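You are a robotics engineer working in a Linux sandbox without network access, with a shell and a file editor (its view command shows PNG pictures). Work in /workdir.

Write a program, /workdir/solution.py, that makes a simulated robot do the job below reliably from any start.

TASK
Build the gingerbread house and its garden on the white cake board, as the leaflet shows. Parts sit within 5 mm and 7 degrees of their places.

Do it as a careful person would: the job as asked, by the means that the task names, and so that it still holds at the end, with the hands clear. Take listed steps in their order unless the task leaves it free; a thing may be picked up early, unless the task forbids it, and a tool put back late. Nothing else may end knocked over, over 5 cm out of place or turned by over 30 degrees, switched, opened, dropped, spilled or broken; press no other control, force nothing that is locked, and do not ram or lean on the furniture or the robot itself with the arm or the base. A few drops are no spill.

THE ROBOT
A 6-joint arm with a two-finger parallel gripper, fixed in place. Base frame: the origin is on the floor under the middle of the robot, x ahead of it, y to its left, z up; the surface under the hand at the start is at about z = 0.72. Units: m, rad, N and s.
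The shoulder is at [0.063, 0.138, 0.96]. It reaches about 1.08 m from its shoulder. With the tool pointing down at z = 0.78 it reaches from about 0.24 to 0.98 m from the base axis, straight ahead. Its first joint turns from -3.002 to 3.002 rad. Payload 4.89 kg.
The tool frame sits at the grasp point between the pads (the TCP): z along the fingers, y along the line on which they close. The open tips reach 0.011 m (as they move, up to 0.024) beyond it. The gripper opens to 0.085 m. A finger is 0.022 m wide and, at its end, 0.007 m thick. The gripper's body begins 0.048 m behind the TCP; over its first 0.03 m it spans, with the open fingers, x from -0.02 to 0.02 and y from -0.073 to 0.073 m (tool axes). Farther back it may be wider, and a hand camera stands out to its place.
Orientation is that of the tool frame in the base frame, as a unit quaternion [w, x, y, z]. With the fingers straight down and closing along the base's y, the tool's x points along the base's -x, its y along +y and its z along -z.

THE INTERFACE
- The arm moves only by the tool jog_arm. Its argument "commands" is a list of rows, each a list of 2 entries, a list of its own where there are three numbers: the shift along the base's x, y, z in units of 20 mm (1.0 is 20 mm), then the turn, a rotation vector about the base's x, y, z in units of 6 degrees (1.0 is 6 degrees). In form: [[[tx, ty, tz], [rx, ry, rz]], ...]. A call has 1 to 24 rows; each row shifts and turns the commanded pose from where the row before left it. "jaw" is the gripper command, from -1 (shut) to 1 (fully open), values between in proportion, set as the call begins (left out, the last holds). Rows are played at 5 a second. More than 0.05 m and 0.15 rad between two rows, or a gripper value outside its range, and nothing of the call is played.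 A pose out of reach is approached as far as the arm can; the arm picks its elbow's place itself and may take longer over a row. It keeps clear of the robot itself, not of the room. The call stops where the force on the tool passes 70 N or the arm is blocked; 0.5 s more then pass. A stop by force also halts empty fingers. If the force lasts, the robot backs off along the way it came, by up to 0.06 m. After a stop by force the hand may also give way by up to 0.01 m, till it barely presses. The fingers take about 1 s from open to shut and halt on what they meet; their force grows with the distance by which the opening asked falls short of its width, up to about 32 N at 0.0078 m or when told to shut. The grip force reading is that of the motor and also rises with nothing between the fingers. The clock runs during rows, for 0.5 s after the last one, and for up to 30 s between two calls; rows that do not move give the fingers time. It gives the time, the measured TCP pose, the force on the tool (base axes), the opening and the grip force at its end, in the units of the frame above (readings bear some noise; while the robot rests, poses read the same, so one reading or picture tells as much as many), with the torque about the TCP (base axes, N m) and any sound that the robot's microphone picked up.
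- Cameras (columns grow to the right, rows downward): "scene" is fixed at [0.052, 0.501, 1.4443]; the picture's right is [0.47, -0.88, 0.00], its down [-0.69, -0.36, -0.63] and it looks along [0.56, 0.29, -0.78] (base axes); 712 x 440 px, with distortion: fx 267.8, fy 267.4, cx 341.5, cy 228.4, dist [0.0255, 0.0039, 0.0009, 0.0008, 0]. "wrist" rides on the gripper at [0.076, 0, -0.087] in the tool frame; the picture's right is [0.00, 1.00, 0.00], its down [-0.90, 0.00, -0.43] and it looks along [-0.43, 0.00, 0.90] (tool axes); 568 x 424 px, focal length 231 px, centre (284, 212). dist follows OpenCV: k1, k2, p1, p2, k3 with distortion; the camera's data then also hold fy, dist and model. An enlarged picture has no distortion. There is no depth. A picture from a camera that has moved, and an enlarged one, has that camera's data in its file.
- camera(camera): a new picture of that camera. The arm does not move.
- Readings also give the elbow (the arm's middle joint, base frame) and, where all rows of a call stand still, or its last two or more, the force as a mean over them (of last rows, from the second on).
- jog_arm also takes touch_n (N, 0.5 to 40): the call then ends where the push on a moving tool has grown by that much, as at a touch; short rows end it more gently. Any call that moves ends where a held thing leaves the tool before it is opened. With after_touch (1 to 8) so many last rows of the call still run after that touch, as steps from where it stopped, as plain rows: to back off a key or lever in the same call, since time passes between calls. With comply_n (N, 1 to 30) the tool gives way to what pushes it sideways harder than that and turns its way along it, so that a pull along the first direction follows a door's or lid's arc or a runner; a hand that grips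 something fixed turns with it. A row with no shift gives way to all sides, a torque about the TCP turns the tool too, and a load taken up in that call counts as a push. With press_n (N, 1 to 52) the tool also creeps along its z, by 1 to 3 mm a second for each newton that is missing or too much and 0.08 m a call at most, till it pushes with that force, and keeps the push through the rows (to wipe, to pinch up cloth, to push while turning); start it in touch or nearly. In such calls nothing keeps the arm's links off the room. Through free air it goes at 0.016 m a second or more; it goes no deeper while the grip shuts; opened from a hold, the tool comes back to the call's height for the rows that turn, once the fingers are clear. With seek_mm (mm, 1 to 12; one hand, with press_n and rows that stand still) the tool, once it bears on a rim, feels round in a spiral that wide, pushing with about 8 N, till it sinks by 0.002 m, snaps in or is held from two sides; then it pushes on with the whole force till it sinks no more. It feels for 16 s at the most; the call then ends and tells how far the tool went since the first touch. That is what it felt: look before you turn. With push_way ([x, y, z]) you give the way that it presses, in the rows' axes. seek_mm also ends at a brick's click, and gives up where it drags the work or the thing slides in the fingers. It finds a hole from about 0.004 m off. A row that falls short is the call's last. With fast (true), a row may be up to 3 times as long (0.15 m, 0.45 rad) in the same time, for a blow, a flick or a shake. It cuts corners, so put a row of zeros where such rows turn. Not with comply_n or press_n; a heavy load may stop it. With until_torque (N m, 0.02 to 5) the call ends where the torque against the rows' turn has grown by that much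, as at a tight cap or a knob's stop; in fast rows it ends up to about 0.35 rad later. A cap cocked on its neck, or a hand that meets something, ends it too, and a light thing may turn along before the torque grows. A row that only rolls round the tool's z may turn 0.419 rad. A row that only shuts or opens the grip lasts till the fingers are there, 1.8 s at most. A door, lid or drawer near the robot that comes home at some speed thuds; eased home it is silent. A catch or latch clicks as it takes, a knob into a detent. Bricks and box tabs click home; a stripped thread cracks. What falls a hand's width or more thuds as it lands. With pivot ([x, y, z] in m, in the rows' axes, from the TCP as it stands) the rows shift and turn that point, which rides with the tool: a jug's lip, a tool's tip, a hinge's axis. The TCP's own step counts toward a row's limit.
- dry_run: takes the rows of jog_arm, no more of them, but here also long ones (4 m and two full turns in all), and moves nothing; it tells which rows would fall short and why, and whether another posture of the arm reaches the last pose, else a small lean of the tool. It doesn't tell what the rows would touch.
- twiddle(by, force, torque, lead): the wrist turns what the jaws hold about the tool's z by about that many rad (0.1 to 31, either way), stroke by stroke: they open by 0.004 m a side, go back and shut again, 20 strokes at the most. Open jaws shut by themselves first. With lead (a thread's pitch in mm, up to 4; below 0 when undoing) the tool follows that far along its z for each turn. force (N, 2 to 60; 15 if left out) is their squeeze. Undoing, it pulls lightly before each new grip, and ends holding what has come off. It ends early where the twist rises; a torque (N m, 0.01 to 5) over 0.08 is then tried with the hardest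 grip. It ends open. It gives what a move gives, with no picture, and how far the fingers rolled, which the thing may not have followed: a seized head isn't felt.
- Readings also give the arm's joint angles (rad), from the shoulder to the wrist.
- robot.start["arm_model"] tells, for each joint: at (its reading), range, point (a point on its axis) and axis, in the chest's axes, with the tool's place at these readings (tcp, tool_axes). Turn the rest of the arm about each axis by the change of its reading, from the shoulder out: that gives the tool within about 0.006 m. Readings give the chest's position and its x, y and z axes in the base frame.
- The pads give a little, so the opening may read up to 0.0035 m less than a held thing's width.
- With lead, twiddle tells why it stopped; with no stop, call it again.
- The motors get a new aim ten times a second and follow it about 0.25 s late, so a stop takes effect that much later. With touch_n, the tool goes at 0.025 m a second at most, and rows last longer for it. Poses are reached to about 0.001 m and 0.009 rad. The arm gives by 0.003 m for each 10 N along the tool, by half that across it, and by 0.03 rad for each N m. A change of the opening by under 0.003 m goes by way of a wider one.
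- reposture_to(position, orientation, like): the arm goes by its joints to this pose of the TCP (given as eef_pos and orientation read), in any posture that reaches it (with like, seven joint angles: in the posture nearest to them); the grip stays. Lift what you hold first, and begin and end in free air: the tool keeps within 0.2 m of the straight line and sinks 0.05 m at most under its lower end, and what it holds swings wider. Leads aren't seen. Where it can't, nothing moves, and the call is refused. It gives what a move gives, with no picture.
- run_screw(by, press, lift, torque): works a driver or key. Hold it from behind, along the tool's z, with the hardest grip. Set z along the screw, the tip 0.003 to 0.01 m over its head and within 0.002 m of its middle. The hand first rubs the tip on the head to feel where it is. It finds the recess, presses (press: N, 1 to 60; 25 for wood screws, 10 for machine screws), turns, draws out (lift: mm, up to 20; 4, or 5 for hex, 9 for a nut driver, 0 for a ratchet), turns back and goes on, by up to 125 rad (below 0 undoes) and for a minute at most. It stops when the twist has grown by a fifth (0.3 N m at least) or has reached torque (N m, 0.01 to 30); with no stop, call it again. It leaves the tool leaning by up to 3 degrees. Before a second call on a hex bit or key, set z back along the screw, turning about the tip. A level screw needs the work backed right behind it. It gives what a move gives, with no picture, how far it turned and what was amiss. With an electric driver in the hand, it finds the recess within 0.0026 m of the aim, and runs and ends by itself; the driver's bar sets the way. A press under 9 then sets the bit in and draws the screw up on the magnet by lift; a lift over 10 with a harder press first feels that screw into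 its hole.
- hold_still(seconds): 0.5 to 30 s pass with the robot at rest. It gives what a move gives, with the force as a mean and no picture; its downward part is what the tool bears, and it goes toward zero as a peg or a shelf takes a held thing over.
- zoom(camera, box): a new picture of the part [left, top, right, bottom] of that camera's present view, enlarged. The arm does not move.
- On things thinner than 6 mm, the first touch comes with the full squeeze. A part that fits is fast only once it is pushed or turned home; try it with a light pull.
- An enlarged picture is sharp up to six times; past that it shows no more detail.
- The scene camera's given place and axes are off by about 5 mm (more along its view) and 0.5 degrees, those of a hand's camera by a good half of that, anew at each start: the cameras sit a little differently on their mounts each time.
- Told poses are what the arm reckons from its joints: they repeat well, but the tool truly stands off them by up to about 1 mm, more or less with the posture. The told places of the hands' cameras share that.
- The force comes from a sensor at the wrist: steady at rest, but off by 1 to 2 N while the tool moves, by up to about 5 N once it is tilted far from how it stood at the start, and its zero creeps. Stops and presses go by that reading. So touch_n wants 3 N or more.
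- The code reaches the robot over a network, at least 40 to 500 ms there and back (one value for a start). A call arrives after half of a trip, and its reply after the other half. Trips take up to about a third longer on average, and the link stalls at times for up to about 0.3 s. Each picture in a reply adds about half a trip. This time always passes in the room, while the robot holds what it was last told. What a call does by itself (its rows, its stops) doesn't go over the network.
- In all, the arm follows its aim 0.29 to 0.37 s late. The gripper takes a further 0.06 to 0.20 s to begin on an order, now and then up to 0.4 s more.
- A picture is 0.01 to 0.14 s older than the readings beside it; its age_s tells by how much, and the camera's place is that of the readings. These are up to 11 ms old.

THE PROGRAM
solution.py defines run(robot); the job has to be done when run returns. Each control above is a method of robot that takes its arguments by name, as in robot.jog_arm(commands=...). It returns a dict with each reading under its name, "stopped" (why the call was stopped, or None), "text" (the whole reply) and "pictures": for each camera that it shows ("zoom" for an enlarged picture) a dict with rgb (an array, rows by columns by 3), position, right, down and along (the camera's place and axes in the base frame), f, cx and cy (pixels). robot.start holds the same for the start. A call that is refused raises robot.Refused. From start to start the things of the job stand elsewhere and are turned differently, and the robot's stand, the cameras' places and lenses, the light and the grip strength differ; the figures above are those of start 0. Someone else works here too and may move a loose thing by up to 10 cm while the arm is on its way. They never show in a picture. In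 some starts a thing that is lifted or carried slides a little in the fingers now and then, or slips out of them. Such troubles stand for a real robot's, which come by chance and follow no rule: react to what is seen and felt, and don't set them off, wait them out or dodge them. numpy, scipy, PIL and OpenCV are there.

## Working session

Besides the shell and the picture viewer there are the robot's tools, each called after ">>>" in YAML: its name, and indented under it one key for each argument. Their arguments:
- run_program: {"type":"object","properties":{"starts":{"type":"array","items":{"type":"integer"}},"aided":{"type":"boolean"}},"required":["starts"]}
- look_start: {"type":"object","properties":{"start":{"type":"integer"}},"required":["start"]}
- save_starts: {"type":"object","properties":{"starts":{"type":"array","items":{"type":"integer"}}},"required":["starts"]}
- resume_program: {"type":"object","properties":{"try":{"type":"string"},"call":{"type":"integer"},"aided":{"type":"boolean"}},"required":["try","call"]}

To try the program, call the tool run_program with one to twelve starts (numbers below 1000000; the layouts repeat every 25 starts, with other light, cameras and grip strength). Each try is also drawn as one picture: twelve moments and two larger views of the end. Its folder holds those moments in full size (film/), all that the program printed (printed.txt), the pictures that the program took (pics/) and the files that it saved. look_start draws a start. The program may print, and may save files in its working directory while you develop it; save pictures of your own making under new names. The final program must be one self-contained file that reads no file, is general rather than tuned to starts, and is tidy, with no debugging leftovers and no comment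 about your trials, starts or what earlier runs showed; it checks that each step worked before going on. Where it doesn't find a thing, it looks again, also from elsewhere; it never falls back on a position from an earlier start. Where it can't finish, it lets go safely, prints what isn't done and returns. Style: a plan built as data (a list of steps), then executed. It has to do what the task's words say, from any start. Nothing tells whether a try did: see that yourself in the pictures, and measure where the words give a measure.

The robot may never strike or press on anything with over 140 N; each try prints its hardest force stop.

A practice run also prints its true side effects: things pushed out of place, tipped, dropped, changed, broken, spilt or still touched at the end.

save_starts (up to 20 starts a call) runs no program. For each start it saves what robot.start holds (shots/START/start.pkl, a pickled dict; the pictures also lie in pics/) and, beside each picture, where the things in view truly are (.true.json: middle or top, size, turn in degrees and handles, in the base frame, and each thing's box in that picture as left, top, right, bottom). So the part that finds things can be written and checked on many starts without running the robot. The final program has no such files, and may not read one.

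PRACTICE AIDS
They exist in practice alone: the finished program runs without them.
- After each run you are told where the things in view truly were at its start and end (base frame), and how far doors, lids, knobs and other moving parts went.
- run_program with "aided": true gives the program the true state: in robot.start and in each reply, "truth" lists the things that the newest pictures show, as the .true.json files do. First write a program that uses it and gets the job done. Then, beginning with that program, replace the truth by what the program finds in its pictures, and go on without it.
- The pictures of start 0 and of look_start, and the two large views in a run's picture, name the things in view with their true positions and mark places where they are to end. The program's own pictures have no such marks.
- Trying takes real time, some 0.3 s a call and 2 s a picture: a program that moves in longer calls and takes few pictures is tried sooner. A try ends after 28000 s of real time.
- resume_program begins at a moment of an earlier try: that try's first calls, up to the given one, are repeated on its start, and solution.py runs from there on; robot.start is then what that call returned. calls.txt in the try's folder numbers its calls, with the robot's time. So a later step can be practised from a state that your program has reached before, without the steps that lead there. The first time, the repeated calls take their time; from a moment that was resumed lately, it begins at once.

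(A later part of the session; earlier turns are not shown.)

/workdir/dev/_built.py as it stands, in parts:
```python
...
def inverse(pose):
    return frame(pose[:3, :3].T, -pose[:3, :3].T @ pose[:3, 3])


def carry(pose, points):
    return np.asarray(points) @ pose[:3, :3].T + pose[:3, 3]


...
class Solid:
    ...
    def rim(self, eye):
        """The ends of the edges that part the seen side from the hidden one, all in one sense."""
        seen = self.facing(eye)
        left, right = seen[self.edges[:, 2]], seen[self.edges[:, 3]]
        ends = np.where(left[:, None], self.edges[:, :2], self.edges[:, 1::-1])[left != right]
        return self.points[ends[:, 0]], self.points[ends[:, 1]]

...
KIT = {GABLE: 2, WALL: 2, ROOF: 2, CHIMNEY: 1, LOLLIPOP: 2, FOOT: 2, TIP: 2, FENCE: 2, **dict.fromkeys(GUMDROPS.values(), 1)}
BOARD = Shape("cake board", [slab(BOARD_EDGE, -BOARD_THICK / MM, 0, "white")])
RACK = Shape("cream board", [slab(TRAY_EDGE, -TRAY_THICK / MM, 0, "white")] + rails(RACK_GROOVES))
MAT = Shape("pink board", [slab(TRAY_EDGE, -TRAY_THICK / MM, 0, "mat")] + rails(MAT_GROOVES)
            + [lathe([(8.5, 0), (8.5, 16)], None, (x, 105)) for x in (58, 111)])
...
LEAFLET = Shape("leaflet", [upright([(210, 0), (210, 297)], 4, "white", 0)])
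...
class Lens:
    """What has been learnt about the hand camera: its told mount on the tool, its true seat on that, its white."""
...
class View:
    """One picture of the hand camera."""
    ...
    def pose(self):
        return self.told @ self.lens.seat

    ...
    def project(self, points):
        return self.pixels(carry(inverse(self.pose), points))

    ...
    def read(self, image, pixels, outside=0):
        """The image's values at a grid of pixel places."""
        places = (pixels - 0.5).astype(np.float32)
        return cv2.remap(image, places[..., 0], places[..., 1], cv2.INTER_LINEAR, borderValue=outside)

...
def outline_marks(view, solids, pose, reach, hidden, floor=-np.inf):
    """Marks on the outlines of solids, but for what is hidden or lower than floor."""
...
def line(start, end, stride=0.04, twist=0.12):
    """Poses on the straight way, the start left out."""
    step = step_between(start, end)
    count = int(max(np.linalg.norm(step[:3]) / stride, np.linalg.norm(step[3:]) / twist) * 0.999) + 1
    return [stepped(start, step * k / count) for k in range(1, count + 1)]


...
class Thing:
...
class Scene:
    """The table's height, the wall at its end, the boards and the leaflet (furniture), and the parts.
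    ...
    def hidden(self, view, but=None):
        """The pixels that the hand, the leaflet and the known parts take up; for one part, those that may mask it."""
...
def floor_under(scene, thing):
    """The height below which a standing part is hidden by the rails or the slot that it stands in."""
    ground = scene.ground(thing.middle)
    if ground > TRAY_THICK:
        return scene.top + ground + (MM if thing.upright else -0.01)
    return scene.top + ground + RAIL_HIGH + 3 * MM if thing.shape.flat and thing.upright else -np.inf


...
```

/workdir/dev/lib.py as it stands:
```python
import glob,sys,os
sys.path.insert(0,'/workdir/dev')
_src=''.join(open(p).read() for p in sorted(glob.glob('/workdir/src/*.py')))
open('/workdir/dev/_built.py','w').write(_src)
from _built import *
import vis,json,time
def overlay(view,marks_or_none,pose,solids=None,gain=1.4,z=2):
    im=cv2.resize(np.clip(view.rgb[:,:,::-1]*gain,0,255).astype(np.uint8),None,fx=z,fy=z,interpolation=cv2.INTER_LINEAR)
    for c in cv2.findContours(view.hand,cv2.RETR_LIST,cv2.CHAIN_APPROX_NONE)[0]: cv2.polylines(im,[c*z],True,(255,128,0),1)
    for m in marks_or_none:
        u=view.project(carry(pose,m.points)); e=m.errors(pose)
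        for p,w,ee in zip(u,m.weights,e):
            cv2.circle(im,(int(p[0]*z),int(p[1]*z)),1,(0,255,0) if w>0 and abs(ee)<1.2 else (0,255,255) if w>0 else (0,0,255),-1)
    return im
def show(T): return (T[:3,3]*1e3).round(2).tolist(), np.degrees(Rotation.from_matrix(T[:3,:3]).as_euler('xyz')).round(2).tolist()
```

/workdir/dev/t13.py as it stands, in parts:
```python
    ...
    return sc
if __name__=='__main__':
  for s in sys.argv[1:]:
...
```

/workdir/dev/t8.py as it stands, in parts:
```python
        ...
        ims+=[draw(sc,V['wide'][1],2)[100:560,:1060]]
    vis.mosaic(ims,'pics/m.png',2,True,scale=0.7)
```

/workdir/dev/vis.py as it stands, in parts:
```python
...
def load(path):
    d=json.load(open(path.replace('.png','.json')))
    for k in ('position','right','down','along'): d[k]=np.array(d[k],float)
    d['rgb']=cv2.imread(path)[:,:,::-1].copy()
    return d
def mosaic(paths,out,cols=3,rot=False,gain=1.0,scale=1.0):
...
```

View /workdir/runs/015_start50/film.png

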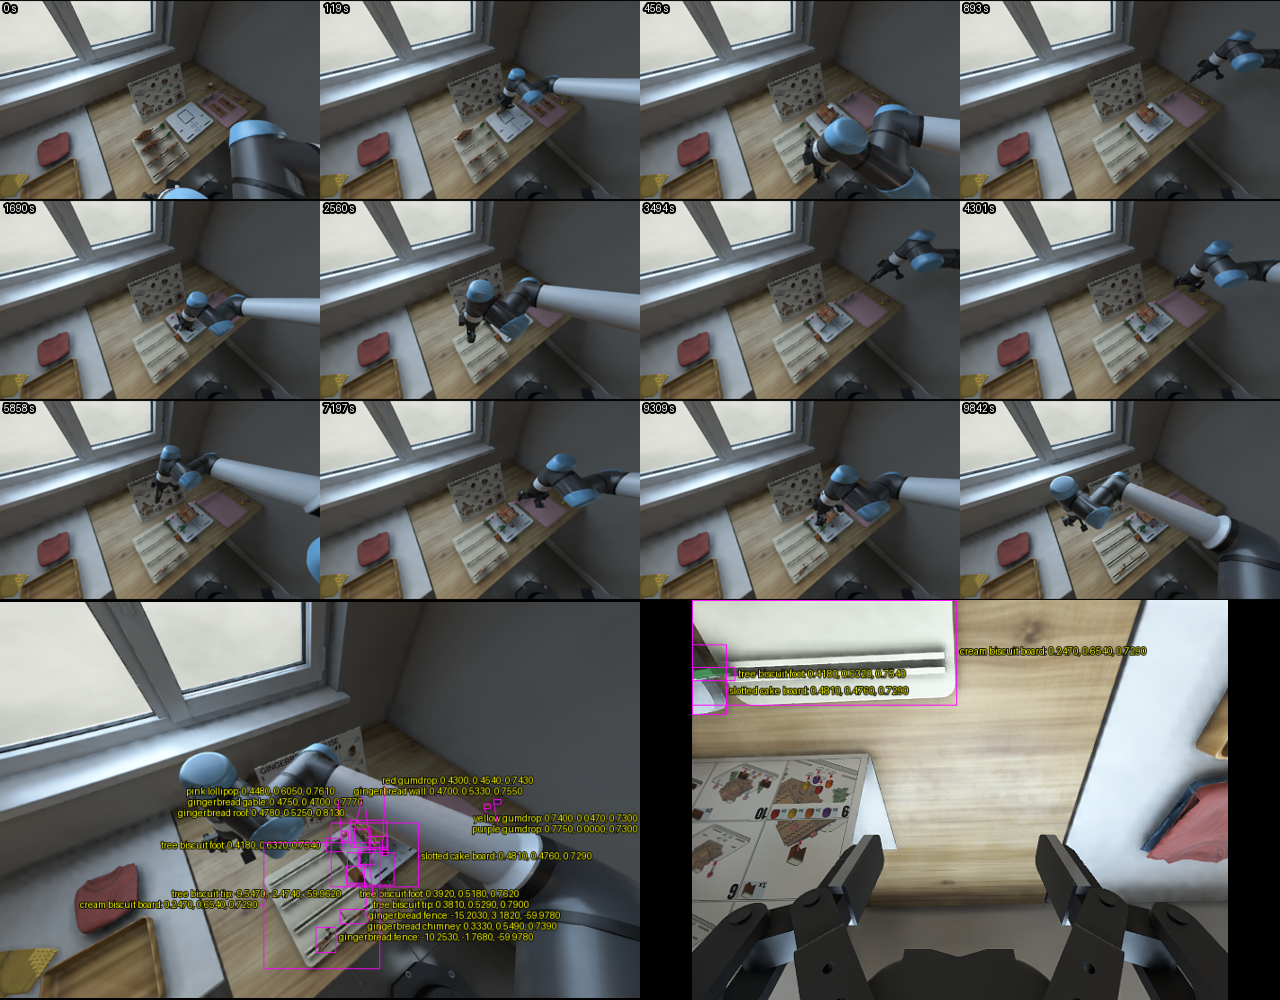

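```bash
cd /workdir; sed -n '150,290p' runs/015_start50/log.txt | grep -v "'jaw': 85" | cut -c1-200; tail -1 runs/015_start50/log.txt; ls runs/015_start50/pics | wc -l; du -sh runs/015_start50; df -h /workdir | tail -1
```

```text
   refit c185 chimney merit 0.94 share 0.97 n 114 moved [0.25, -0.1, -0.36] [-0.2, 0.5, -0.3]
   plan cpu 0.5 from [928.0, 279.0, 738.0] up 1.00 lean 10>10 cost 0.30 hold [2.6, -0.0, 42.0] [180.0, 10.0, 0.0] 
      c186 t370 follow 1 {'jaw': 34.4} z 830.8 F [0.8, -0.3, 1.3] open 34.3 sq 0.0 
   refit c188 chimney merit 0.95 share 0.97 n 200 moved [-0.19, -0.17, -0.0] [0.3, -0.2, -0.1]
      c190 t378 follow 10 {'touch_n': 5} z 761.0 F [0.4, 0.2, 0.2] open 34.3 sq 0.1 
      c191 t379 follow 1 {'jaw': 20.0} z 761.1 F [0.5, -0.1, 0.6] open 22.2 sq 5.8 
   load c194 share 0.60 n 28 grip pt [0.28, -0.05, 0.27] turn(tool) [-0.1, 0.2, 0.0] foot(world) [-0.26, 0.21, -0.31]
   board c194 share 1.00 n 110 [-0.21, 0.11, -0.02] [0.0, -0.0, -0.0] True
      c196 t389 follow 5 {'touch_n': 4} z 871.6 F [1.2, -0.2, 0.2] open 22.2 sq 5.7 
      c197 t391 follow 7 {'touch_n': 3} z 867.1 F [0.8, -0.1, 1.3] open 22.2 sq 6.4 stopped in row 6: the force on the tool changed by as much as was asked; the commanded pos
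   release: on board [0.2, 35.1, 87.1] [0.1, 0.2, -179.8] off [0.19, -0.04, 1.5] [-0.2, -0.0, 0.2]
      c198 t392 follow 1 {'jaw': 34.4} z 867.2 F [0.8, 0.1, 0.5] open 33.9 sq 0.1 
   refit c202 chimney merit 0.00 share 1.00 n 5 moved [0.56, 0.35, 0.72] [-0.2, 0.2, 0.1]
   refit c204 chimney merit 0.00 share 0.85 n 11 moved [-0.51, 0.47, 0.43] [-0.2, -0.3, 0.1]
   refit c206 chimney merit 0.00 share 0.90 n 9 moved [0.58, -0.54, 0.48] [0.3, 0.3, -0.0]
   search_round c210 [504.0, 501.0, 843.0] 0.12 found [] leads 0
   search_round c214 [737.0, 52.0, 719.0] 0.14 found [] leads 0
   search_round c218 [609.0, 179.0, 719.0] 0.14 found [] leads 0
   search_round c222 [481.0, 305.0, 719.0] 0.14 found [] leads 0
   search_round c226 [353.0, 432.0, 719.0] 0.14 found [] leads 0
   search_round c230 [225.0, 559.0, 719.0] 0.14 found [] leads 0
   search_round c234 [98.0, 685.0, 719.0] 0.14 found [] leads 0
   search_round c239 [863.0, 180.0, 719.0] 0.14 found [] leads 0
   search_round c243 [736.0, 306.0, 719.0] 0.14 found [] leads 0
   search_round c247 [608.0, 433.0, 719.0] 0.14 found [] leads 0
   search_round c251 [480.0, 560.0, 719.0] 0.14 found [] leads 0
   search_round c255 [352.0, 687.0, 719.0] 0.14 found [] leads 0
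   search_round c259 [224.0, 813.0, 719.0] 0.14 found [] leads 0
   search_round c264 [990.0, 307.0, 719.0] 0.14 found [] leads 0
   search_round c268 [862.0, 434.0, 719.0] 0.14 found [] leads 0
   search_round c272 [734.0, 561.0, 719.0] 0.14 found [] leads 0
   search_round c276 [607.0, 688.0, 719.0] 0.14 found [] leads 0
   search_round c280 [479.0, 814.0, 719.0] 0.14 found [] leads 0
   search_round c284 [351.0, 941.0, 719.0] 0.14 found [] leads 0
   CHECK chimney False 0.0 mm 0.0 deg [-0.0, 35.0, 85.6] [0.0, 0.0, 180.0]
STEP chimney c284 t552
   search_round c289 [737.0, 52.0, 719.0] 0.14 found [] leads 0
   search_round c293 [609.0, 179.0, 719.0] 0.14 found [] leads 0
   search_round c297 [481.0, 305.0, 719.0] 0.14 found [] leads 0
   search_round c301 [353.0, 432.0, 719.0] 0.14 found [] leads 0
   search_round c305 [225.0, 559.0, 719.0] 0.14 found [] leads 0
   search_round c309 [98.0, 685.0, 719.0] 0.14 found [] leads 0
   search_round c314 [863.0, 180.0, 719.0] 0.14 found [] leads 0
   search_round c318 [736.0, 306.0, 719.0] 0.14 found [] leads 0
   search_round c322 [608.0, 433.0, 719.0] 0.14 found [] leads 0
   search_round c326 [480.0, 560.0, 719.0] 0.14 found [] leads 0
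   search_round c330 [352.0, 687.0, 719.0] 0.14 found [] leads 0
   search_round c334 [224.0, 813.0, 719.0] 0.14 found [] leads 0
   search_round c339 [990.0, 307.0, 719.0] 0.14 found [] leads 0
   search_round c343 [862.0, 434.0, 719.0] 0.14 found [] leads 0
   search_round c347 [734.0, 561.0, 719.0] 0.14 found [] leads 0
   search_round c351 [607.0, 688.0, 719.0] 0.14 found [] leads 0
   search_round c355 [479.0, 814.0, 719.0] 0.14 found [] leads 0
   search_round c359 [351.0, 941.0, 719.0] 0.14 found [] leads 0
   TROUBLE Trouble no part for it can be reached
STEP chimney c359 t694
   search_round c364 [737.0, 52.0, 719.0] 0.14 found [] leads 0
   search_round c368 [609.0, 179.0, 719.0] 0.14 found [] leads 0
   search_round c372 [481.0, 305.0, 719.0] 0.14 found [] leads 0
   search_round c376 [353.0, 432.0, 719.0] 0.14 found [] leads 0
   search_round c380 [225.0, 559.0, 719.0] 0.14 found [] leads 0
   search_round c384 [98.0, 685.0, 719.0] 0.14 found [] leads 0
   search_round c389 [863.0, 180.0, 719.0] 0.14 found [] leads 0
   search_round c393 [736.0, 306.0, 719.0] 0.14 found [] leads 0
   search_round c397 [608.0, 433.0, 719.0] 0.14 found [] leads 0
   search_round c401 [480.0, 560.0, 719.0] 0.14 found [] leads 0
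   search_round c405 [352.0, 687.0, 719.0] 0.14 found [] leads 0
   search_round c409 [224.0, 813.0, 719.0] 0.14 found [] leads 0
   search_round c414 [990.0, 307.0, 719.0] 0.14 found [] leads 0
   search_round c418 [862.0, 434.0, 719.0] 0.14 found [] leads 0
   search_round c422 [734.0, 561.0, 719.0] 0.14 found [] leads 0
   search_round c426 [607.0, 688.0, 719.0] 0.14 found [] leads 0
   search_round c430 [479.0, 814.0, 719.0] 0.14 found [] leads 0
   search_round c434 [351.0, 941.0, 719.0] 0.14 found [] leads 0
   TROUBLE Trouble no part for it can be reached
STEP chimney c434 t837
   search_round c439 [737.0, 52.0, 719.0] 0.14 found [] leads 0
   search_round c443 [609.0, 179.0, 719.0] 0.14 found [] leads 0
   search_round c447 [481.0, 305.0, 719.0] 0.14 found [] leads 0
   search_round c451 [353.0, 432.0, 719.0] 0.14 found [] leads 0
   search_round c455 [225.0, 559.0, 719.0] 0.14 found [] leads 0
   search_round c459 [98.0, 685.0, 719.0] 0.14 found [] leads 0
   search_round c464 [863.0, 180.0, 719.0] 0.14 found [] leads 0
   search_round c468 [736.0, 306.0, 719.0] 0.14 found [] leads 0
   search_round c472 [608.0, 433.0, 719.0] 0.14 found [] leads 0
   search_round c476 [480.0, 560.0, 719.0] 0.14 found [] leads 0
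   search_round c480 [352.0, 687.0, 719.0] 0.14 found [] leads 0
   search_round c484 [224.0, 813.0, 719.0] 0.14 found [] leads 0
   search_round c489 [990.0, 307.0, 719.0] 0.14 found [] leads 0
   search_round c493 [862.0, 434.0, 719.0] 0.14 found [] leads 0
   search_round c497 [734.0, 561.0, 719.0] 0.14 found [] leads 0
   search_round c501 [607.0, 688.0, 719.0] 0.14 found [] leads 0
   search_round c505 [479.0, 814.0, 719.0] 0.14 found [] leads 0
   search_round c509 [351.0, 941.0, 719.0] 0.14 found [] leads 0
   TROUBLE Trouble no part for it can be reached
STEP chimney c509 t979
   search_round c514 [737.0, 52.0, 719.0] 0.14 found [] leads 0
   search_round c518 [609.0, 179.0, 719.0] 0.14 found [] leads 0
   search_round c522 [481.0, 305.0, 719.0] 0.14 found [] leads 0
   search_round c526 [353.0, 432.0, 719.0] 0.14 found [] leads 0
   search_round c530 [225.0, 559.0, 719.0] 0.14 found [] leads 0
   search_round c534 [98.0, 685.0, 719.0] 0.14 found [] leads 0
   search_round c539 [863.0, 180.0, 719.0] 0.14 found [] leads 0
   search_round c543 [736.0, 306.0, 719.0] 0.14 found [] leads 0
   search_round c547 [608.0, 433.0, 719.0] 0.14 found [] leads 0
   search_round c551 [480.0, 560.0, 719.0] 0.14 found [] leads 1
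   search_round c555 [655.0, 477.0, 730.0] 0.08 found [] leads 1
   search_round c559 [694.0, 585.0, 738.0] 0.08 found [] leads 0
   search_round c563 [352.0, 687.0, 719.0] 0.14 found [] leads 0
   search_round c567 [224.0, 813.0, 719.0] 0.14 found [] leads 0
   search_round c572 [990.0, 307.0, 719.0] 0.14 found [] leads 0
   search_round c576 [862.0, 434.0, 719.0] 0.14 found [] leads 0
   search_round c580 [734.0, 561.0, 719.0] 0.14 found [] leads 1
   search_round c584 [607.0, 688.0, 719.0] 0.14 found [] leads 0
   search_round c588 [479.0, 814.0, 719.0] 0.14 found [] leads 0
   search_round c592 [351.0, 941.0, 719.0] 0.14 found [] leads 0
   TROUBLE Trouble no part for it can be reached
STEP chimney c592 t1131
   search_round c597 [737.0, 52.0, 719.0] 0.14 found [] leads 0
   search_round c601 [609.0, 179.0, 719.0] 0.14 found [] leads 0
   search_round c605 [481.0, 305.0, 719.0] 0.14 found [] leads 0
   search_round c609 [353.0, 432.0, 719.0] 0.14 found [] leads 0
   search_round c613 [225.0, 559.0, 719.0] 0.14 found [] leads 0
   search_round c617 [98.0, 685.0, 719.0] 0.14 found [] leads 0
   search_round c622 [863.0, 180.0, 719.0] 0.14 found [] leads 0
   search_round c626 [736.0, 306.0, 719.0] 0.14 found [] leads 0
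   search_round c630 [608.0, 433.0, 719.0] 0.14 found [] leads 0
   search_round c634 [480.0, 560.0, 719.0] 0.14 found [] leads 0
   search_round c638 [352.0, 687.0, 719.0] 0.14 found [] leads 0
   search_round c642 [224.0, 813.0, 719.0] 0.14 found [] leads 0
   search_round c647 [990.0, 307.0, 719.0] 0.14 found [] leads 0
   search_round c651 [862.0, 434.0, 719.0] 0.14 found [] leads 0
   search_round c655 [734.0, 561.0, 719.0] 0.14 found [] leads 1
   search_round c659 [682.0, 571.0, 737.0] 0.08 found [] leads 0
   search_round c663 [607.0, 688.0, 719.0] 0.14 found [] leads 0
   search_round c667 [479.0, 814.0, 719.0] 0.14 found [] leads 0
   search_round c671 [351.0, 941.0, 719.0] 0.14 found [] leads 0
   TROUBLE Trouble no part for it can be reached
STEP left lollipop c671 t1283
   refit c674 lollipop merit 0.85 share 0.90 n 73 moved [-0.71, -0.27, -0.08] [-2.8, 2.9, -2.6]
END c5120 t9841 real 11141
4480
802M	runs/015_start50
/dev/vda        252G  2.6G   79G   4% /
```

```bash
cd /workdir; awk '/STEP left lollipop/{f=1} f' runs/015_start50/log.txt | grep -v "'jaw': 85\|found \[\]" | cut -c1-190 | head -64
cat > dev/ev.py <<'EOF'
"""ev.py RUN call [call...] : overlays of the fits at those calls"""
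from lib import *
import pickle,sys,glob
from PIL import Image
NAMES={s.name:s for s in list(KIT)+[BOARD,RACK,MAT,LEAFLET]}
def rundir(r): return r if os.path.isdir(r) else sorted(glob.glob(f'/workdir/runs/{r}' if '_' in r else f'/workdir/runs/*_start{r}'))[-1]
def events(r): return pickle.load(open(rundir(r)+'/events.pkl','rb'))
def scene_of(e):
    sc=Scene(); sc.top=e['top']; sc.wall=e['wall']; sc.clutter=0
    for n,p,placed in e['things']:
        sh=NAMES[n]
        if sh in KIT: sc.parts.append(Thing(sh,p,placed))
        else: sc.furniture[sh]=Thing(sh,p)
    return sc
def lens_of(e):
    l=Lens(); l.seat,l.mount,l.white=e['seat'],e['mount'],e['white']; return l
def view_of(r,call,lens,opening=0.085):
    p=[f for f in glob.glob(rundir(r)+'/pics/%03d_*.png'%call) if 'scene' not in f][0]; d=json.load(open(p[:-4]+'.json'))
    d['rgb']=np.array(Image.open(p).convert('RGB')); v=View(d,lens,opening); v.call=call; return v
def nearest(E,call): 
    return min(E,key=lambda e:abs(e['calls']-call))
def outline(im,v,shape,pose,col,z=1):
    eye=carry(inverse(pose),v.pose[:3,3])
    for s in shape.solids:
        a,b=s.rim(eye)
        for p,q in zip(v.project(carry(pose,a)),v.project(carry(pose,b))):
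            cv2.line(im,tuple(np.clip(p*z*8,-3e4,3e4).astype(int)),tuple(np.clip(q*z*8,-3e4,3e4).astype(int)),col,1,cv2.LINE_AA,3)
def bright(v): return float(np.clip(150/np.percentile(v.rgb.mean(2),75),1,3))
def picture(r,call,E=None,z=1):
    E=E or events(r); es=[e for e in E if any(c==call for c,_ in e.get('views',[]))]
    e=es[0] if es else nearest(E,call); op=dict(e.get('views',[])).get(call,0.085)
    v=view_of(r,call,lens_of(e),op); sc=scene_of(e); marks=[]; pose=np.eye(4)
    if es and 'name' in e:
        sh=NAMES[e['name']]; pose=e['fitted']; th=next((t for t in sc.parts if np.allclose(t.pose,e['prior'])),None)
        marks=outline_marks(v,sh.solids,pose,2.5,sc.hidden(v,th) if th else v.hand,floor_under(sc,th) if th else -np.inf)
    im=overlay(v,marks,pose,gain=bright(v),z=z)
    if es and 'name' in e and len(sum([list(m.weights) for m in marks],[]))<25: outline(im,v,sh,pose,(255,0,255),z)
    cv2.putText(im,str(call),(4,16),0,0.55,(0,0,0),3); cv2.putText(im,str(call),(4,16),0,0.55,(255,255,255),1)
    return im
if __name__=='__main__':
    r=sys.argv[1]; E=events(r); ims=[picture(r,int(c),E) for c in sys.argv[2:]]
    vis.mosaic(ims,'pics/m.png',2 if len(ims) in (2,4) else 3,True,scale=1 if len(ims)<=4 else 0.8)
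EOF
cat dev/vis.py | head -30; cd dev; python3 ev.py 50 176 194 202 204 206 152
```

```text
STEP left lollipop c671 t1283
   refit c674 lollipop merit 0.85 share 0.90 n 73 moved [-0.71, -0.27, -0.08] [-2.8, 2.9, -2.6]
   plan cpu 1.0 from [791.0, 78.0, 731.0] up 0.14 lean 42>40 cost 1.84 hold [16.1, -0.0, 72.7] [180.0, 40.0, -0.0] 
      c675 t1296 follow 1 {'jaw': 33.0} z 825.2 F [0.5, -0.2, 1.9] open 33.5 sq 0.1 
   refit c678 lollipop merit 0.80 share 0.83 n 118 moved [0.42, 0.88, 0.02] [0.1, -0.2, -0.1]
      c680 t1308 follow 7 {'touch_n': 5} z 748.0 F [1.0, 0.0, 3.3] open 33.1 sq 0.1 
      c681 t1309 follow 1 {'jaw': 19.5} z 747.9 F [1.1, 0.1, 3.4] open 21.5 sq 5.3 
   load c685 share 0.48 n 38 grip pt [-0.01, -0.19, -0.06] turn(tool) [0.3, 0.1, -0.2] foot(world) [0.31, -0.51, 0.05]
   board c685 share 1.00 n 12 [0.27, -0.01, 0.01] [0.0, 0.0, -0.0] True
      c687 t1324 follow 5 {'touch_n': 4} z 815.9 F [0.7, 0.2, 2.7] open 21.5 sq 4.9 
   load c688 share 0.45 n 48 grip pt [0.01, -0.11, 0.01] turn(tool) [0.0, -0.0, -0.0] foot(world) [0.11, -0.11, -0.02]
   board c688 share 1.00 n 10 [0.23, -0.08, 0.02] [0.0, 0.0, -0.0] True
      c690 t1329 follow 15 {'touch_n': 3} z 797.9 F [0.5, 0.4, 3.4] open 21.5 sq 4.7 stopped in row 15: the force on the tool changed by as much as was asked; the commanded po
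   release: on board [-111.6, 75.8, -12.3] [0.3, 0.3, -90.2] off [0.78, 0.33, 1.66] [0.0, -0.5, 0.0]
      c691 t1331 follow 1 {'jaw': 33.0} z 797.8 F [0.4, 0.3, 3.1] open 32.8 sq 0.0 
   refit c695 lollipop merit 0.49 share 0.56 n 28 moved [-1.06, -0.94, -1.25] [0.0, 0.1, -0.0]
   board c695 share 0.00 n 0 [0.0, 0.0, 0.0] [0.0, -0.0, 0.0] False
   CHECK left lollipop True 1.9 mm 0.1 deg [-112.2, 73.6, -15.2] [-0.1, -0.0, -90.3]
STEP right lollipop c695 t1336
   refit c697 lollipop merit 0.83 share 0.87 n 83 moved [1.68, 0.73, -2.52] [-3.2, 1.4, -1.3]
   plan cpu 1.0 from [832.0, 333.0, 729.0] up 0.13 lean 42>40 cost 1.98 hold [17.3, -0.0, 71.7] [180.0, 40.0, -0.0] 
      c698 t1344 follow 1 {'jaw': 33.0} z 826.3 F [0.2, 0.0, 1.7] open 33.5 sq 0.1 
   refit c701 lollipop merit 0.69 share 0.71 n 102 moved [-1.43, 0.43, -0.02] [0.2, -0.1, -0.3]
      c703 t1355 follow 7 {'touch_n': 5} z 747.9 F [-0.4, 0.6, 1.4] open 33.5 sq 0.0 
      c704 t1356 follow 1 {'jaw': 19.5} z 747.8 F [-0.5, 0.3, 1.8] open 21.5 sq 4.8 
   load c708 share 0.45 n 34 grip pt [0.1, -0.22, 0.04] turn(tool) [2.1, 0.1, -1.8] foot(world) [2.21, -2.26, -0.02]
   board c708 share 1.00 n 12 [-0.09, -0.05, -0.02] [0.0, 0.0, -0.0] True
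      c710 t1370 follow 5 {'touch_n': 4} z 814.9 F [0.6, 0.5, 3.1] open 21.5 sq 4.1 
   load c711 share 0.49 n 53 grip pt [0.02, -0.12, 0.0] turn(tool) [0.0, 0.0, -0.0] foot(world) [0.09, -0.13, -0.02]
   board c711 share 1.00 n 10 [-0.1, 0.13, 0.0] [-0.0, -0.0, 0.0] True
      c713 t1375 follow 15 {'touch_n': 3} z 796.6 F [0.2, 0.2, 3.4] open 21.5 sq 4.8 stopped in row 15: the force on the tool changed by as much as was asked; the commanded po
   release: on board [111.5, 75.9, -12.9] [0.0, 0.3, -90.0] off [0.27, 1.01, 1.12] [0.2, -0.2, 0.0]
      c714 t1376 follow 1 {'jaw': 33.0} z 796.6 F [0.2, 0.3, 3.0] open 33.1 sq 0.0 
   refit c718 lollipop merit 0.52 share 0.61 n 30 moved [-0.63, -2.7, -1.61] [-0.2, -0.1, -0.0]
   board c718 share 1.00 n 1 [0.0, 0.0, 0.0] [0.0, -0.0, -0.0] True
   CHECK right lollipop True 3.3 mm 0.2 deg [113.6, 72.5, -15.6] [0.2, -0.1, -90.0]
STEP left tree foot c718 t1382
   refit c720 tree foot merit 0.82 share 0.86 n 90 moved [0.21, 0.67, -1.09] [0.1, 0.2, 2.2]
   plan cpu 0.7 from [334.0, 609.0, 761.0] up 1.00 lean 0>0 cost 0.27 hold [-0.0, 0.0, 61.9] [180.0, 0.0, 180.0] 
      c721 t1388 follow 1 {'jaw': 12.0} z 856.4 F [0.1, 0.4, 1.3] open 12.1 sq 0.2 
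   refit c723 tree foot merit 0.97 share 0.99 n 190 moved [-0.56, -0.03, 0.07] [-0.1, -0.1, 0.3]
      c725 t1396 follow 11 {'touch_n': 5} z 789.3 F [-0.2, -0.1, 0.9] open 12.1 sq 0.1 
      c726 t1397 follow 1 {'jaw': 4.0} z 789.2 F [-0.2, 0.1, 0.6] open 5.9 sq 5.5 
   load c730 share 0.71 n 34 grip pt [-0.14, -0.41, -0.03] turn(tool) [0.1, 0.1, -0.2] foot(world) [-0.32, -0.39, 0.03]
   board c730 share 0.95 n 59 [-0.38, 0.04, -0.06] [0.0, -0.0, 0.0] True
      c732 t1410 follow 5 {'touch_n': 4} z 811.8 F [-0.4, -0.2, 0.4] open 5.9 sq 6.0 stopped in row 4: the force on the tool changed by as much as was asked; the commanded pos
      c733 t1411 follow 21 {'touch_n': 3} z 810.9 F [-0.3, -0.2, 0.6] open 5.9 sq 5.2 stopped in row 4: the force on the tool changed by as much as was asked; the commanded pos
      c734 t1425 follow 3 {'press_n': 4, 'seek_mm': 2, 'push_way': [0, 0, -1]} z 793.8 F [0.4, -0.1, 3.7] open 5.9 sq 5.5 stopped in row 3: it sank and bears again, or is held from two sides
   load c736 share 0.87 n 47 grip pt [0.81, -0.02, 0.34] turn(tool) [-0.2, 0.5, -0.0] foot(world) [-0.79, 0.91, -0.35]
   board c736 share 1.00 n 56 [0.02, 0.11, -0.06] [0.0, -0.0, 0.0] True
      c738 t1430 follow 5 {'touch_n': 4} z 805.3 F [-0.1, -0.1, 0.5] open 5.9 sq 5.9 
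   load c739 share 0.70 n 51 grip pt [0.1, -0.04, 0.04] turn(tool) [-0.0, -0.0, -0.0] foot(world) [-0.09, 0.04, -0.05]
   board c739 share 1.00 n 85 [-0.09, -0.16, 0.01] [-0.0, -0.0, 0.0] True
      c741 t1434 follow 15 {'touch_n': 3} z 796.9 F [0.3, 0.7, 0.3] open 5.9 sq 5.4 stopped in row 7: the force on the tool changed by as much as was asked; the commanded pos
      c742 t1452 follow 3 {'press_n': 4, 'seek_mm': 3, 'push_way': [0, 0, -1]} z 785.9 F [0.7, -0.9, 4.0] open 5.9 sq 6.2 stopped in row 3: it sank and bears again, or is held from two sides
   release: on board [-102.3, -29.0, -14.0] [0.7, -0.1, -0.2] off [3.39, -1.8, 0.02] [0.5, -0.6, -0.2]
      c743 t1453 follow 1 {'jaw': 12.0} z 785.9 F [-0.2, 0.3, 0.5] open 12.1 sq 0.2 
   refit c747 tree foot merit 0.05 share 0.07 n 8 moved [1.03, 0.13, 0.74] [-0.4, 0.1, -0.1]
   refit c749 tree foot merit 0.06 share 0.09 n 7 moved [0.51, -0.49, -0.09] [-0.1, -1.2, 1.3]
   refit c751 tree foot merit 0.06 share 0.09 n 7 moved [0.63, -0.44, 0.1] [0.9, -0.4, 1.3]
   search_round c804 [352.0, 687.0, 719.0] 0.14 found [('chimney', [332.0, 547.0, 736.0])] leads 0
   CHECK left tree foot False 0.0 mm 0.0 deg [-106.0, -30.0, -14.0] [0.0, -0.0, 0.0]
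STEP left tree foot c833 t1620
   refit c835 tree foot merit 0.80 share 0.83 n 94 moved [0.35, 0.43, -0.54] [-0.5, 0.1, 0.7]
import json,numpy as np,cv2,glob,os
def load(path):
    d=json.load(open(path.replace('.png','.json')))
    for k in ('position','right','down','along'): d[k]=np.array(d[k],float)
    d['rgb']=cv2.imread(path)[:,:,::-1].copy()
    return d
def mosaic(paths,out,cols=3,rot=False,gain=1.0,scale=1.0):
    ims=[cv2.imread(p) if isinstance(p,str) else p for p in paths]
    if rot: ims=[cv2.rotate(i,cv2.ROTATE_180) for i in ims]
    if scale!=1: ims=[cv2.resize(i,None,fx=scale,fy=scale,interpolation=cv2.INTER_CUBIC if scale>1 else cv2.INTER_AREA) for i in ims]
    h=max(i.shape[0] for i in ims); w=max(i.shape[1] for i in ims)
    rows=(len(ims)+cols-1)//cols
    W=np.zeros((rows*h,cols*w,3),np.uint8)
    for k,i in enumerate(ims):
        W[(k//cols)*h:(k//cols)*h+i.shape[0],(k%cols)*w:(k%cols)*w+i.shape[1]]=np.clip(i*float(gain),0,255)
    cv2.imwrite(out,W)
def proj(d,P):
    q=np.asarray(P)-d['position']; z=q@d['along']
    return np.stack([d['cx']+d['f']*(q@d['right'])/z, d['cy']+d['f']*(q@d['down'])/z],-1)
def rectify(d,o,ex,ey,xr,yr,res,off=-0.5):
    xs=np.arange(xr[0],xr[1],res); ys=np.arange(yr[1],yr[0],-res)
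    P=o+xs[None,:,None]*ex+ys[:,None,None]*ey
    uv=(proj(d,P)+off).astype(np.float32)
    return cv2.remap(d['rgb'][:,:,::-1],uv[...,0],uv[...,1],cv2.INTER_CUBIC)
def grid(im,xr,yr,res,step=0.01):
    im=im.copy(); g=im.copy()
    for x in np.arange(np.ceil(xr[0]/step)*step,xr[1],step):
        c=int(round((x-xr[0])/res)); cv2.line(g,(c,0),(c,im.shape[0]),(0,255,255),1); cv2.putText(im,'%d'%round(x*1e3),(c+1,12),0,0.4,(0,0,255),1)
    for y in np.arange(np.ceil(yr[0]/step)*step,yr[1],step):
        c=int(round((yr[1]-y)/res)); cv2.line(g,(0,c),(im.shape[1],c),(0,255,255),1); cv2.putText(im,'%d'%round(y*1e3),(0,c-1),0,0.4,(0,0,255),1)Traceback (most recent call last):
  File "/workdir/dev/ev.py", line 41, in <module>
    r=sys.argv[1]; E=events(r); ims=[picture(r,int(c),E) for c in sys.argv[2:]]
                                     ~~~~~~~^^^^^^^^^^^^
  File "/workdir/dev/ev.py", line 32, in picture
    v=view_of(r,call,lens_of(e),op); sc=scene_of(e); marks=[]; pose=np.eye(4)
  File "/workdir/dev/ev.py", line 18, in view_of
    p=[f for f in glob.glob(rundir(r)+'/pics/%03d_*.png'%call) if 'scene' not in f][0]; d=json.load(open(p[:-4]+'.json'))
      ~~~~~~~~~~~~~~~~~~~~~~~~~~~~~~~~~~~~~~~~~~~~~~~~~~~~~~~~~~~~~~~~~~~~~~~~~~~~~^^^
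IndexError: list index out of range
```

View /workdir/pics/m.png

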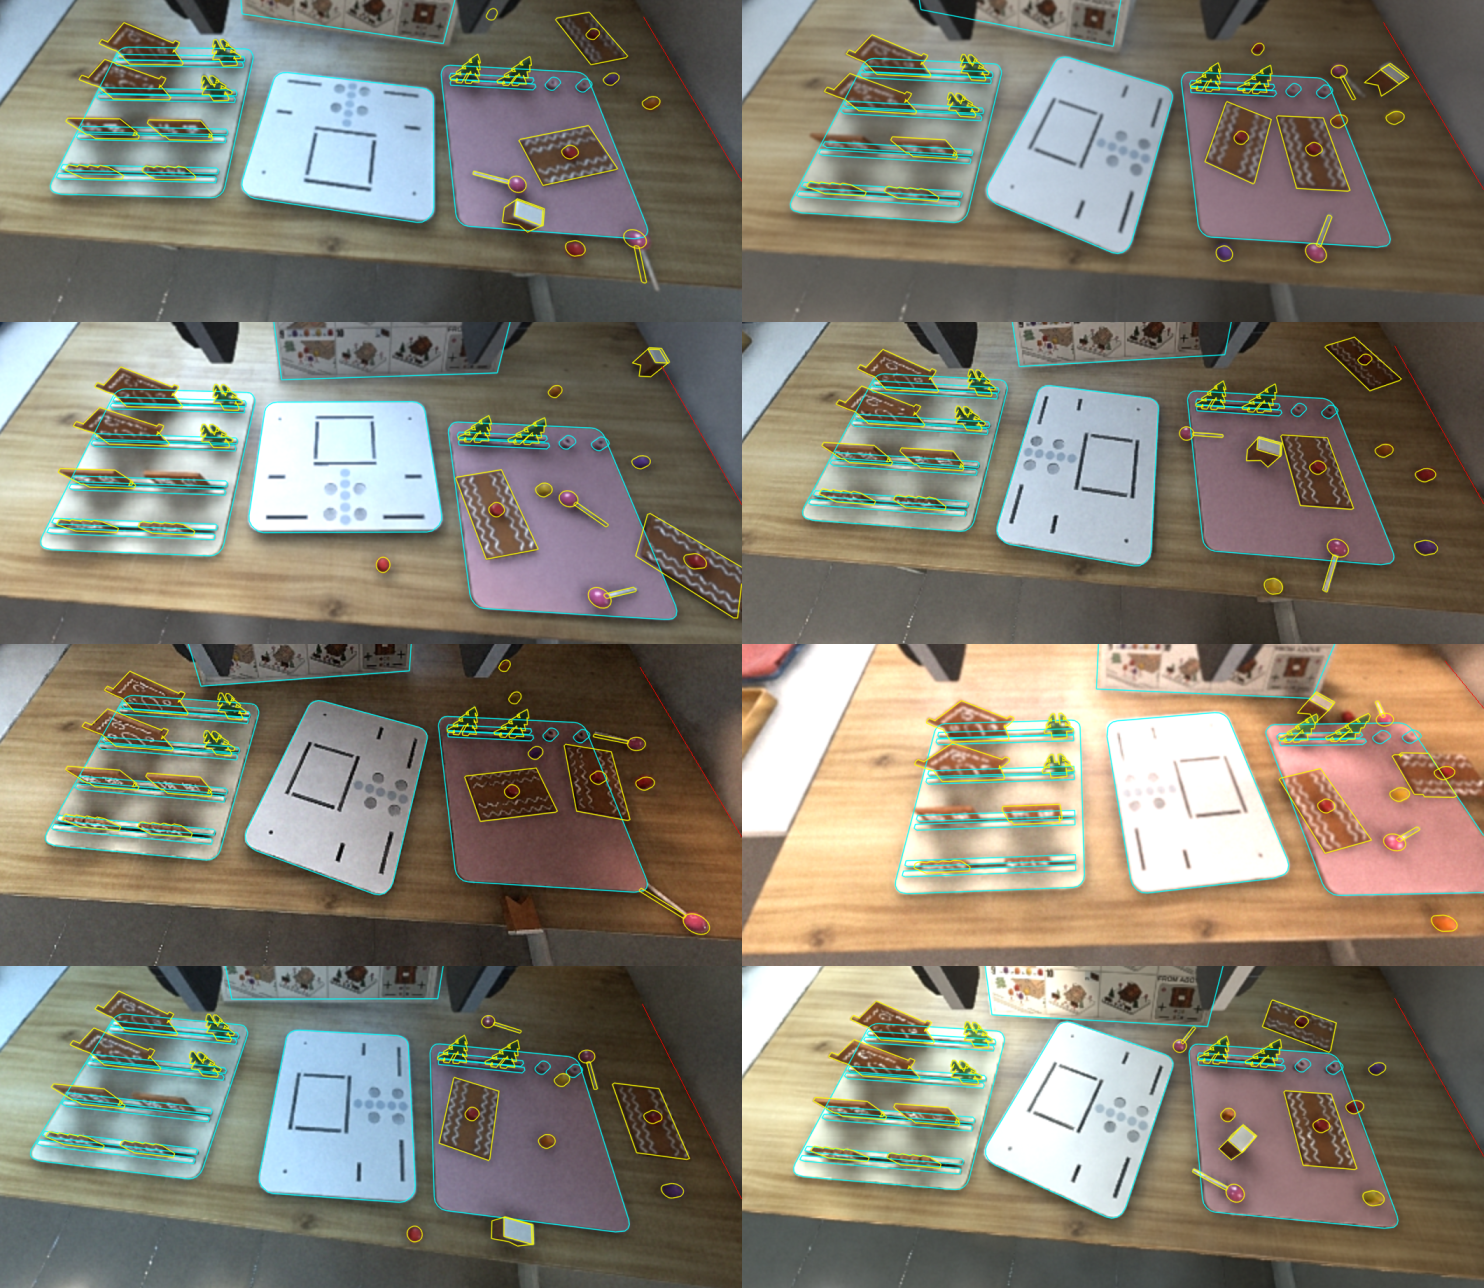

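```bash
cd /workdir; ls runs/015_start50/pics | grep png | sort -n | sed -n '18,30p;62,76p' | tr '\n' ' '; sed -n '44,50p;174,177p' runs/015_start50/calls.txt
```

```text
039_zoom.png 042_zoom.png 044_zoom.png 047_zoom.png 049_zoom.png 052_zoom.png 054_zoom.png 057_zoom.png 061_zoom.png 070_zoom.png 074_zoom.png 083_zoom.png 085_zoom.png 241_zoom.png 244_zoom.png 246_zoom.png 248_zoom.png 250_zoom.png 252_zoom.png 254_zoom.png 257_zoom.png 259_zoom.png 261_zoom.png 263_zoom.png 265_zoom.png 267_zoom.png 269_zoom.png 272_zoom.png 44 81.0 s zoom
45 86.5 s jog_arm
46 86.7 s zoom
47 89.7 s jog_arm
48 92.5 s jog_arm
49 92.7 s zoom
50 94.0 s jog_arm
174 350.3 s jog_arm
175 353.6 s jog_arm
176 353.9 s zoom
177 357.4 s jog_arm
```

```bash
cd /workdir; python3 - <<'EOF'
p='dev/ev.py'; s=open(p).read()
s=s.replace("""    p=[f for f in glob.glob(rundir(r)+'/pics/%03d_*.png'%call) if 'scene' not in f][0]; d=""","""    p=picfiles(rundir(r))[call]; d=""")
s=s.replace("def view_of(","""@lru_cache(None)
def picfiles(d):
    calls=[int(l.split()[0]) for l in open(d+'/calls.txt') if l.split()[-1] in ('zoom','camera')]
    files=sorted((f for f in glob.glob(d+'/pics/*.png') if not os.path.basename(f).startswith('000_')),key=lambda f:int(os.path.basename(f).split('_')[0]))
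    if len(calls)!=len(files): print('pictures',len(files),'calls',len(calls))
    return dict(zip(calls,files))
def view_of(""")
open(p,'w').write(s)
EOF
cd dev; python3 ev.py 50 176 194 202 204 206 152
```

```text
(no output)
```

View /workdir/pics/m.png

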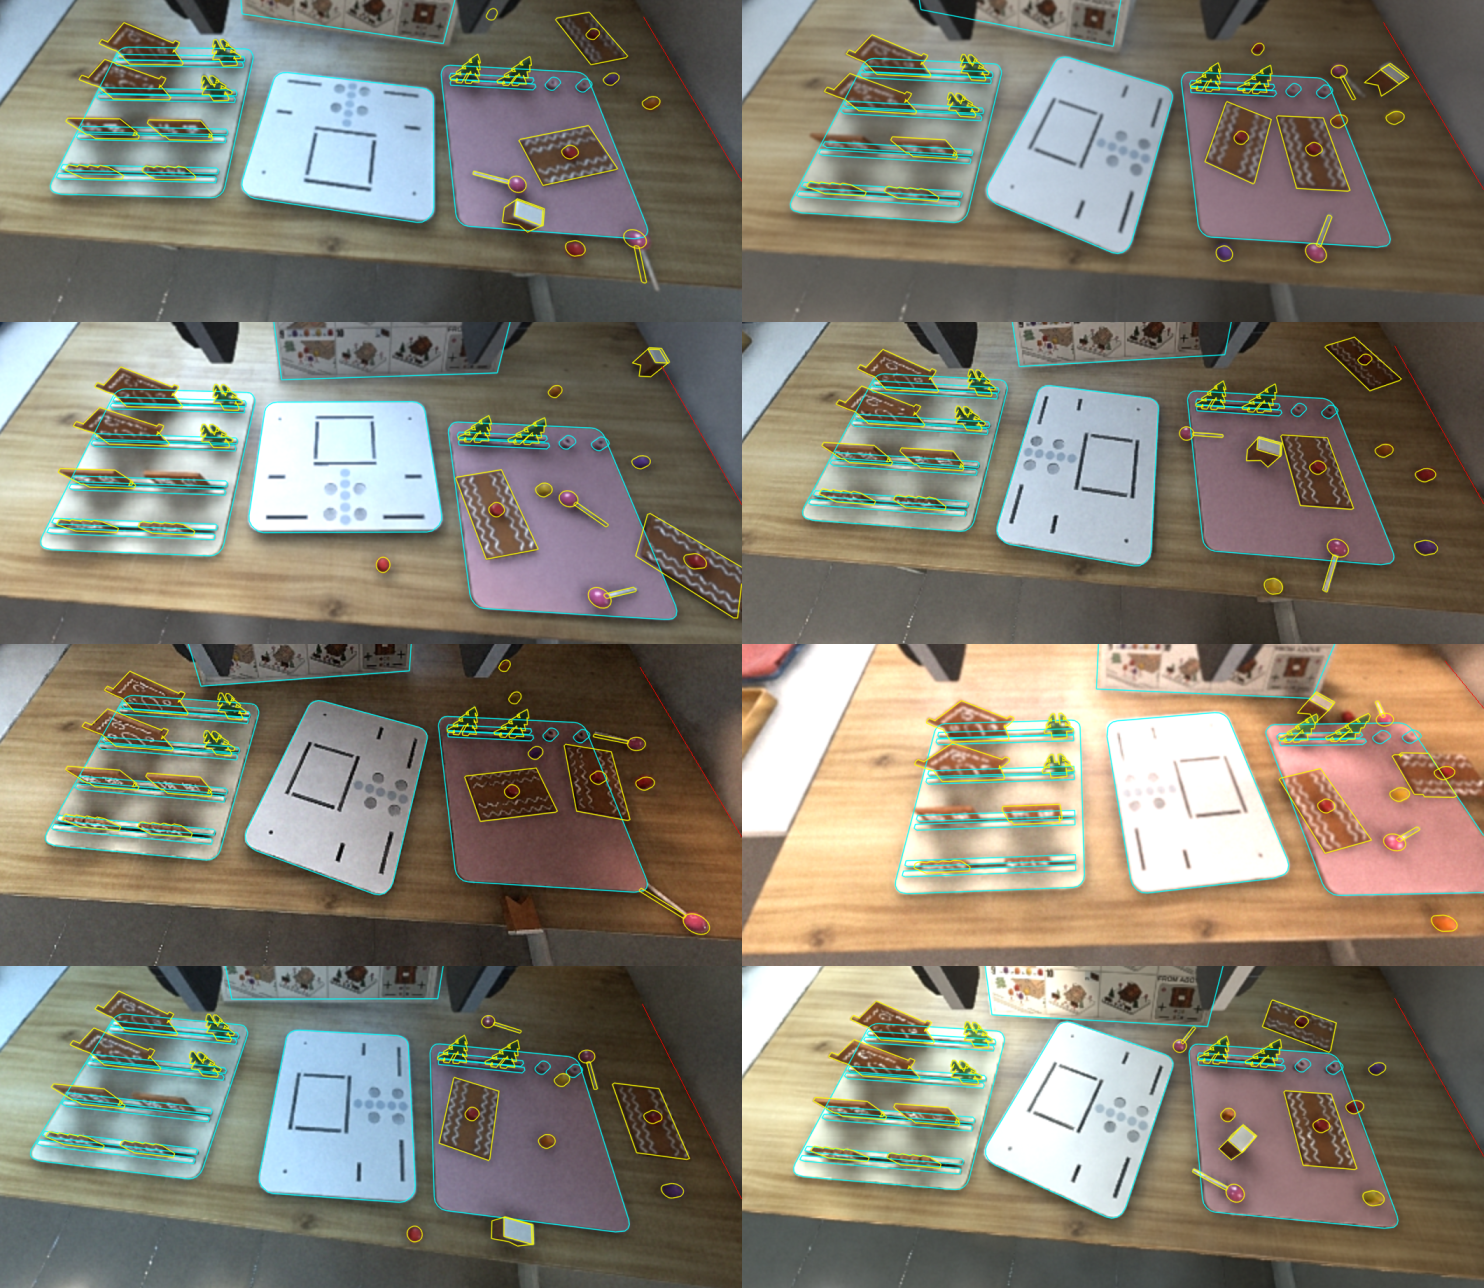

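```bash
cd /workdir; sed -i "s#'pics/m.png'#'/workdir/pics/m.png'#" dev/ev.py; rm pics/m.png; python3 dev/ev.py 50 176 194 202 204 206 152; ls -la pics/m.png
```

```text
-rw-r--r-- 1 agent agent 1596712 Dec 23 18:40 pics/m.png
```

View /workdir/pics/m.png

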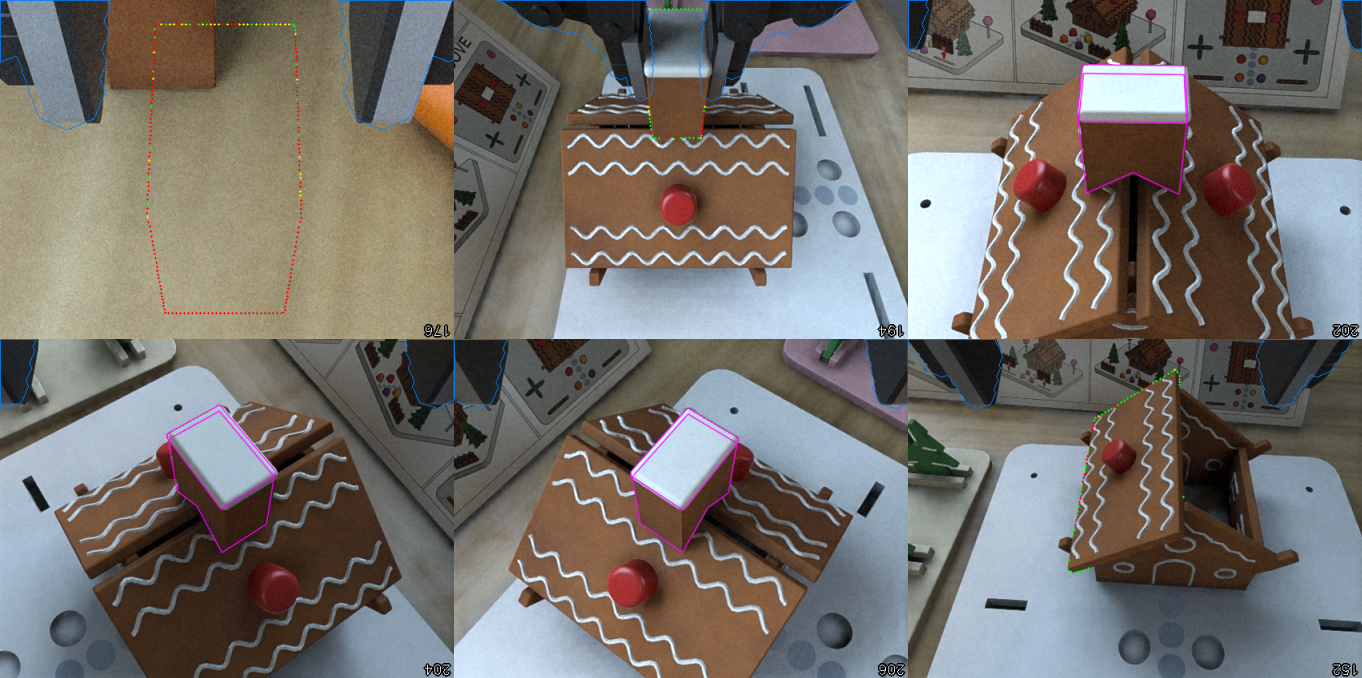

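```bash
cd /workdir; python3 dev/ev.py 50 678 685 688 695 708 718 730 739 747
```

```text
(no output)
```

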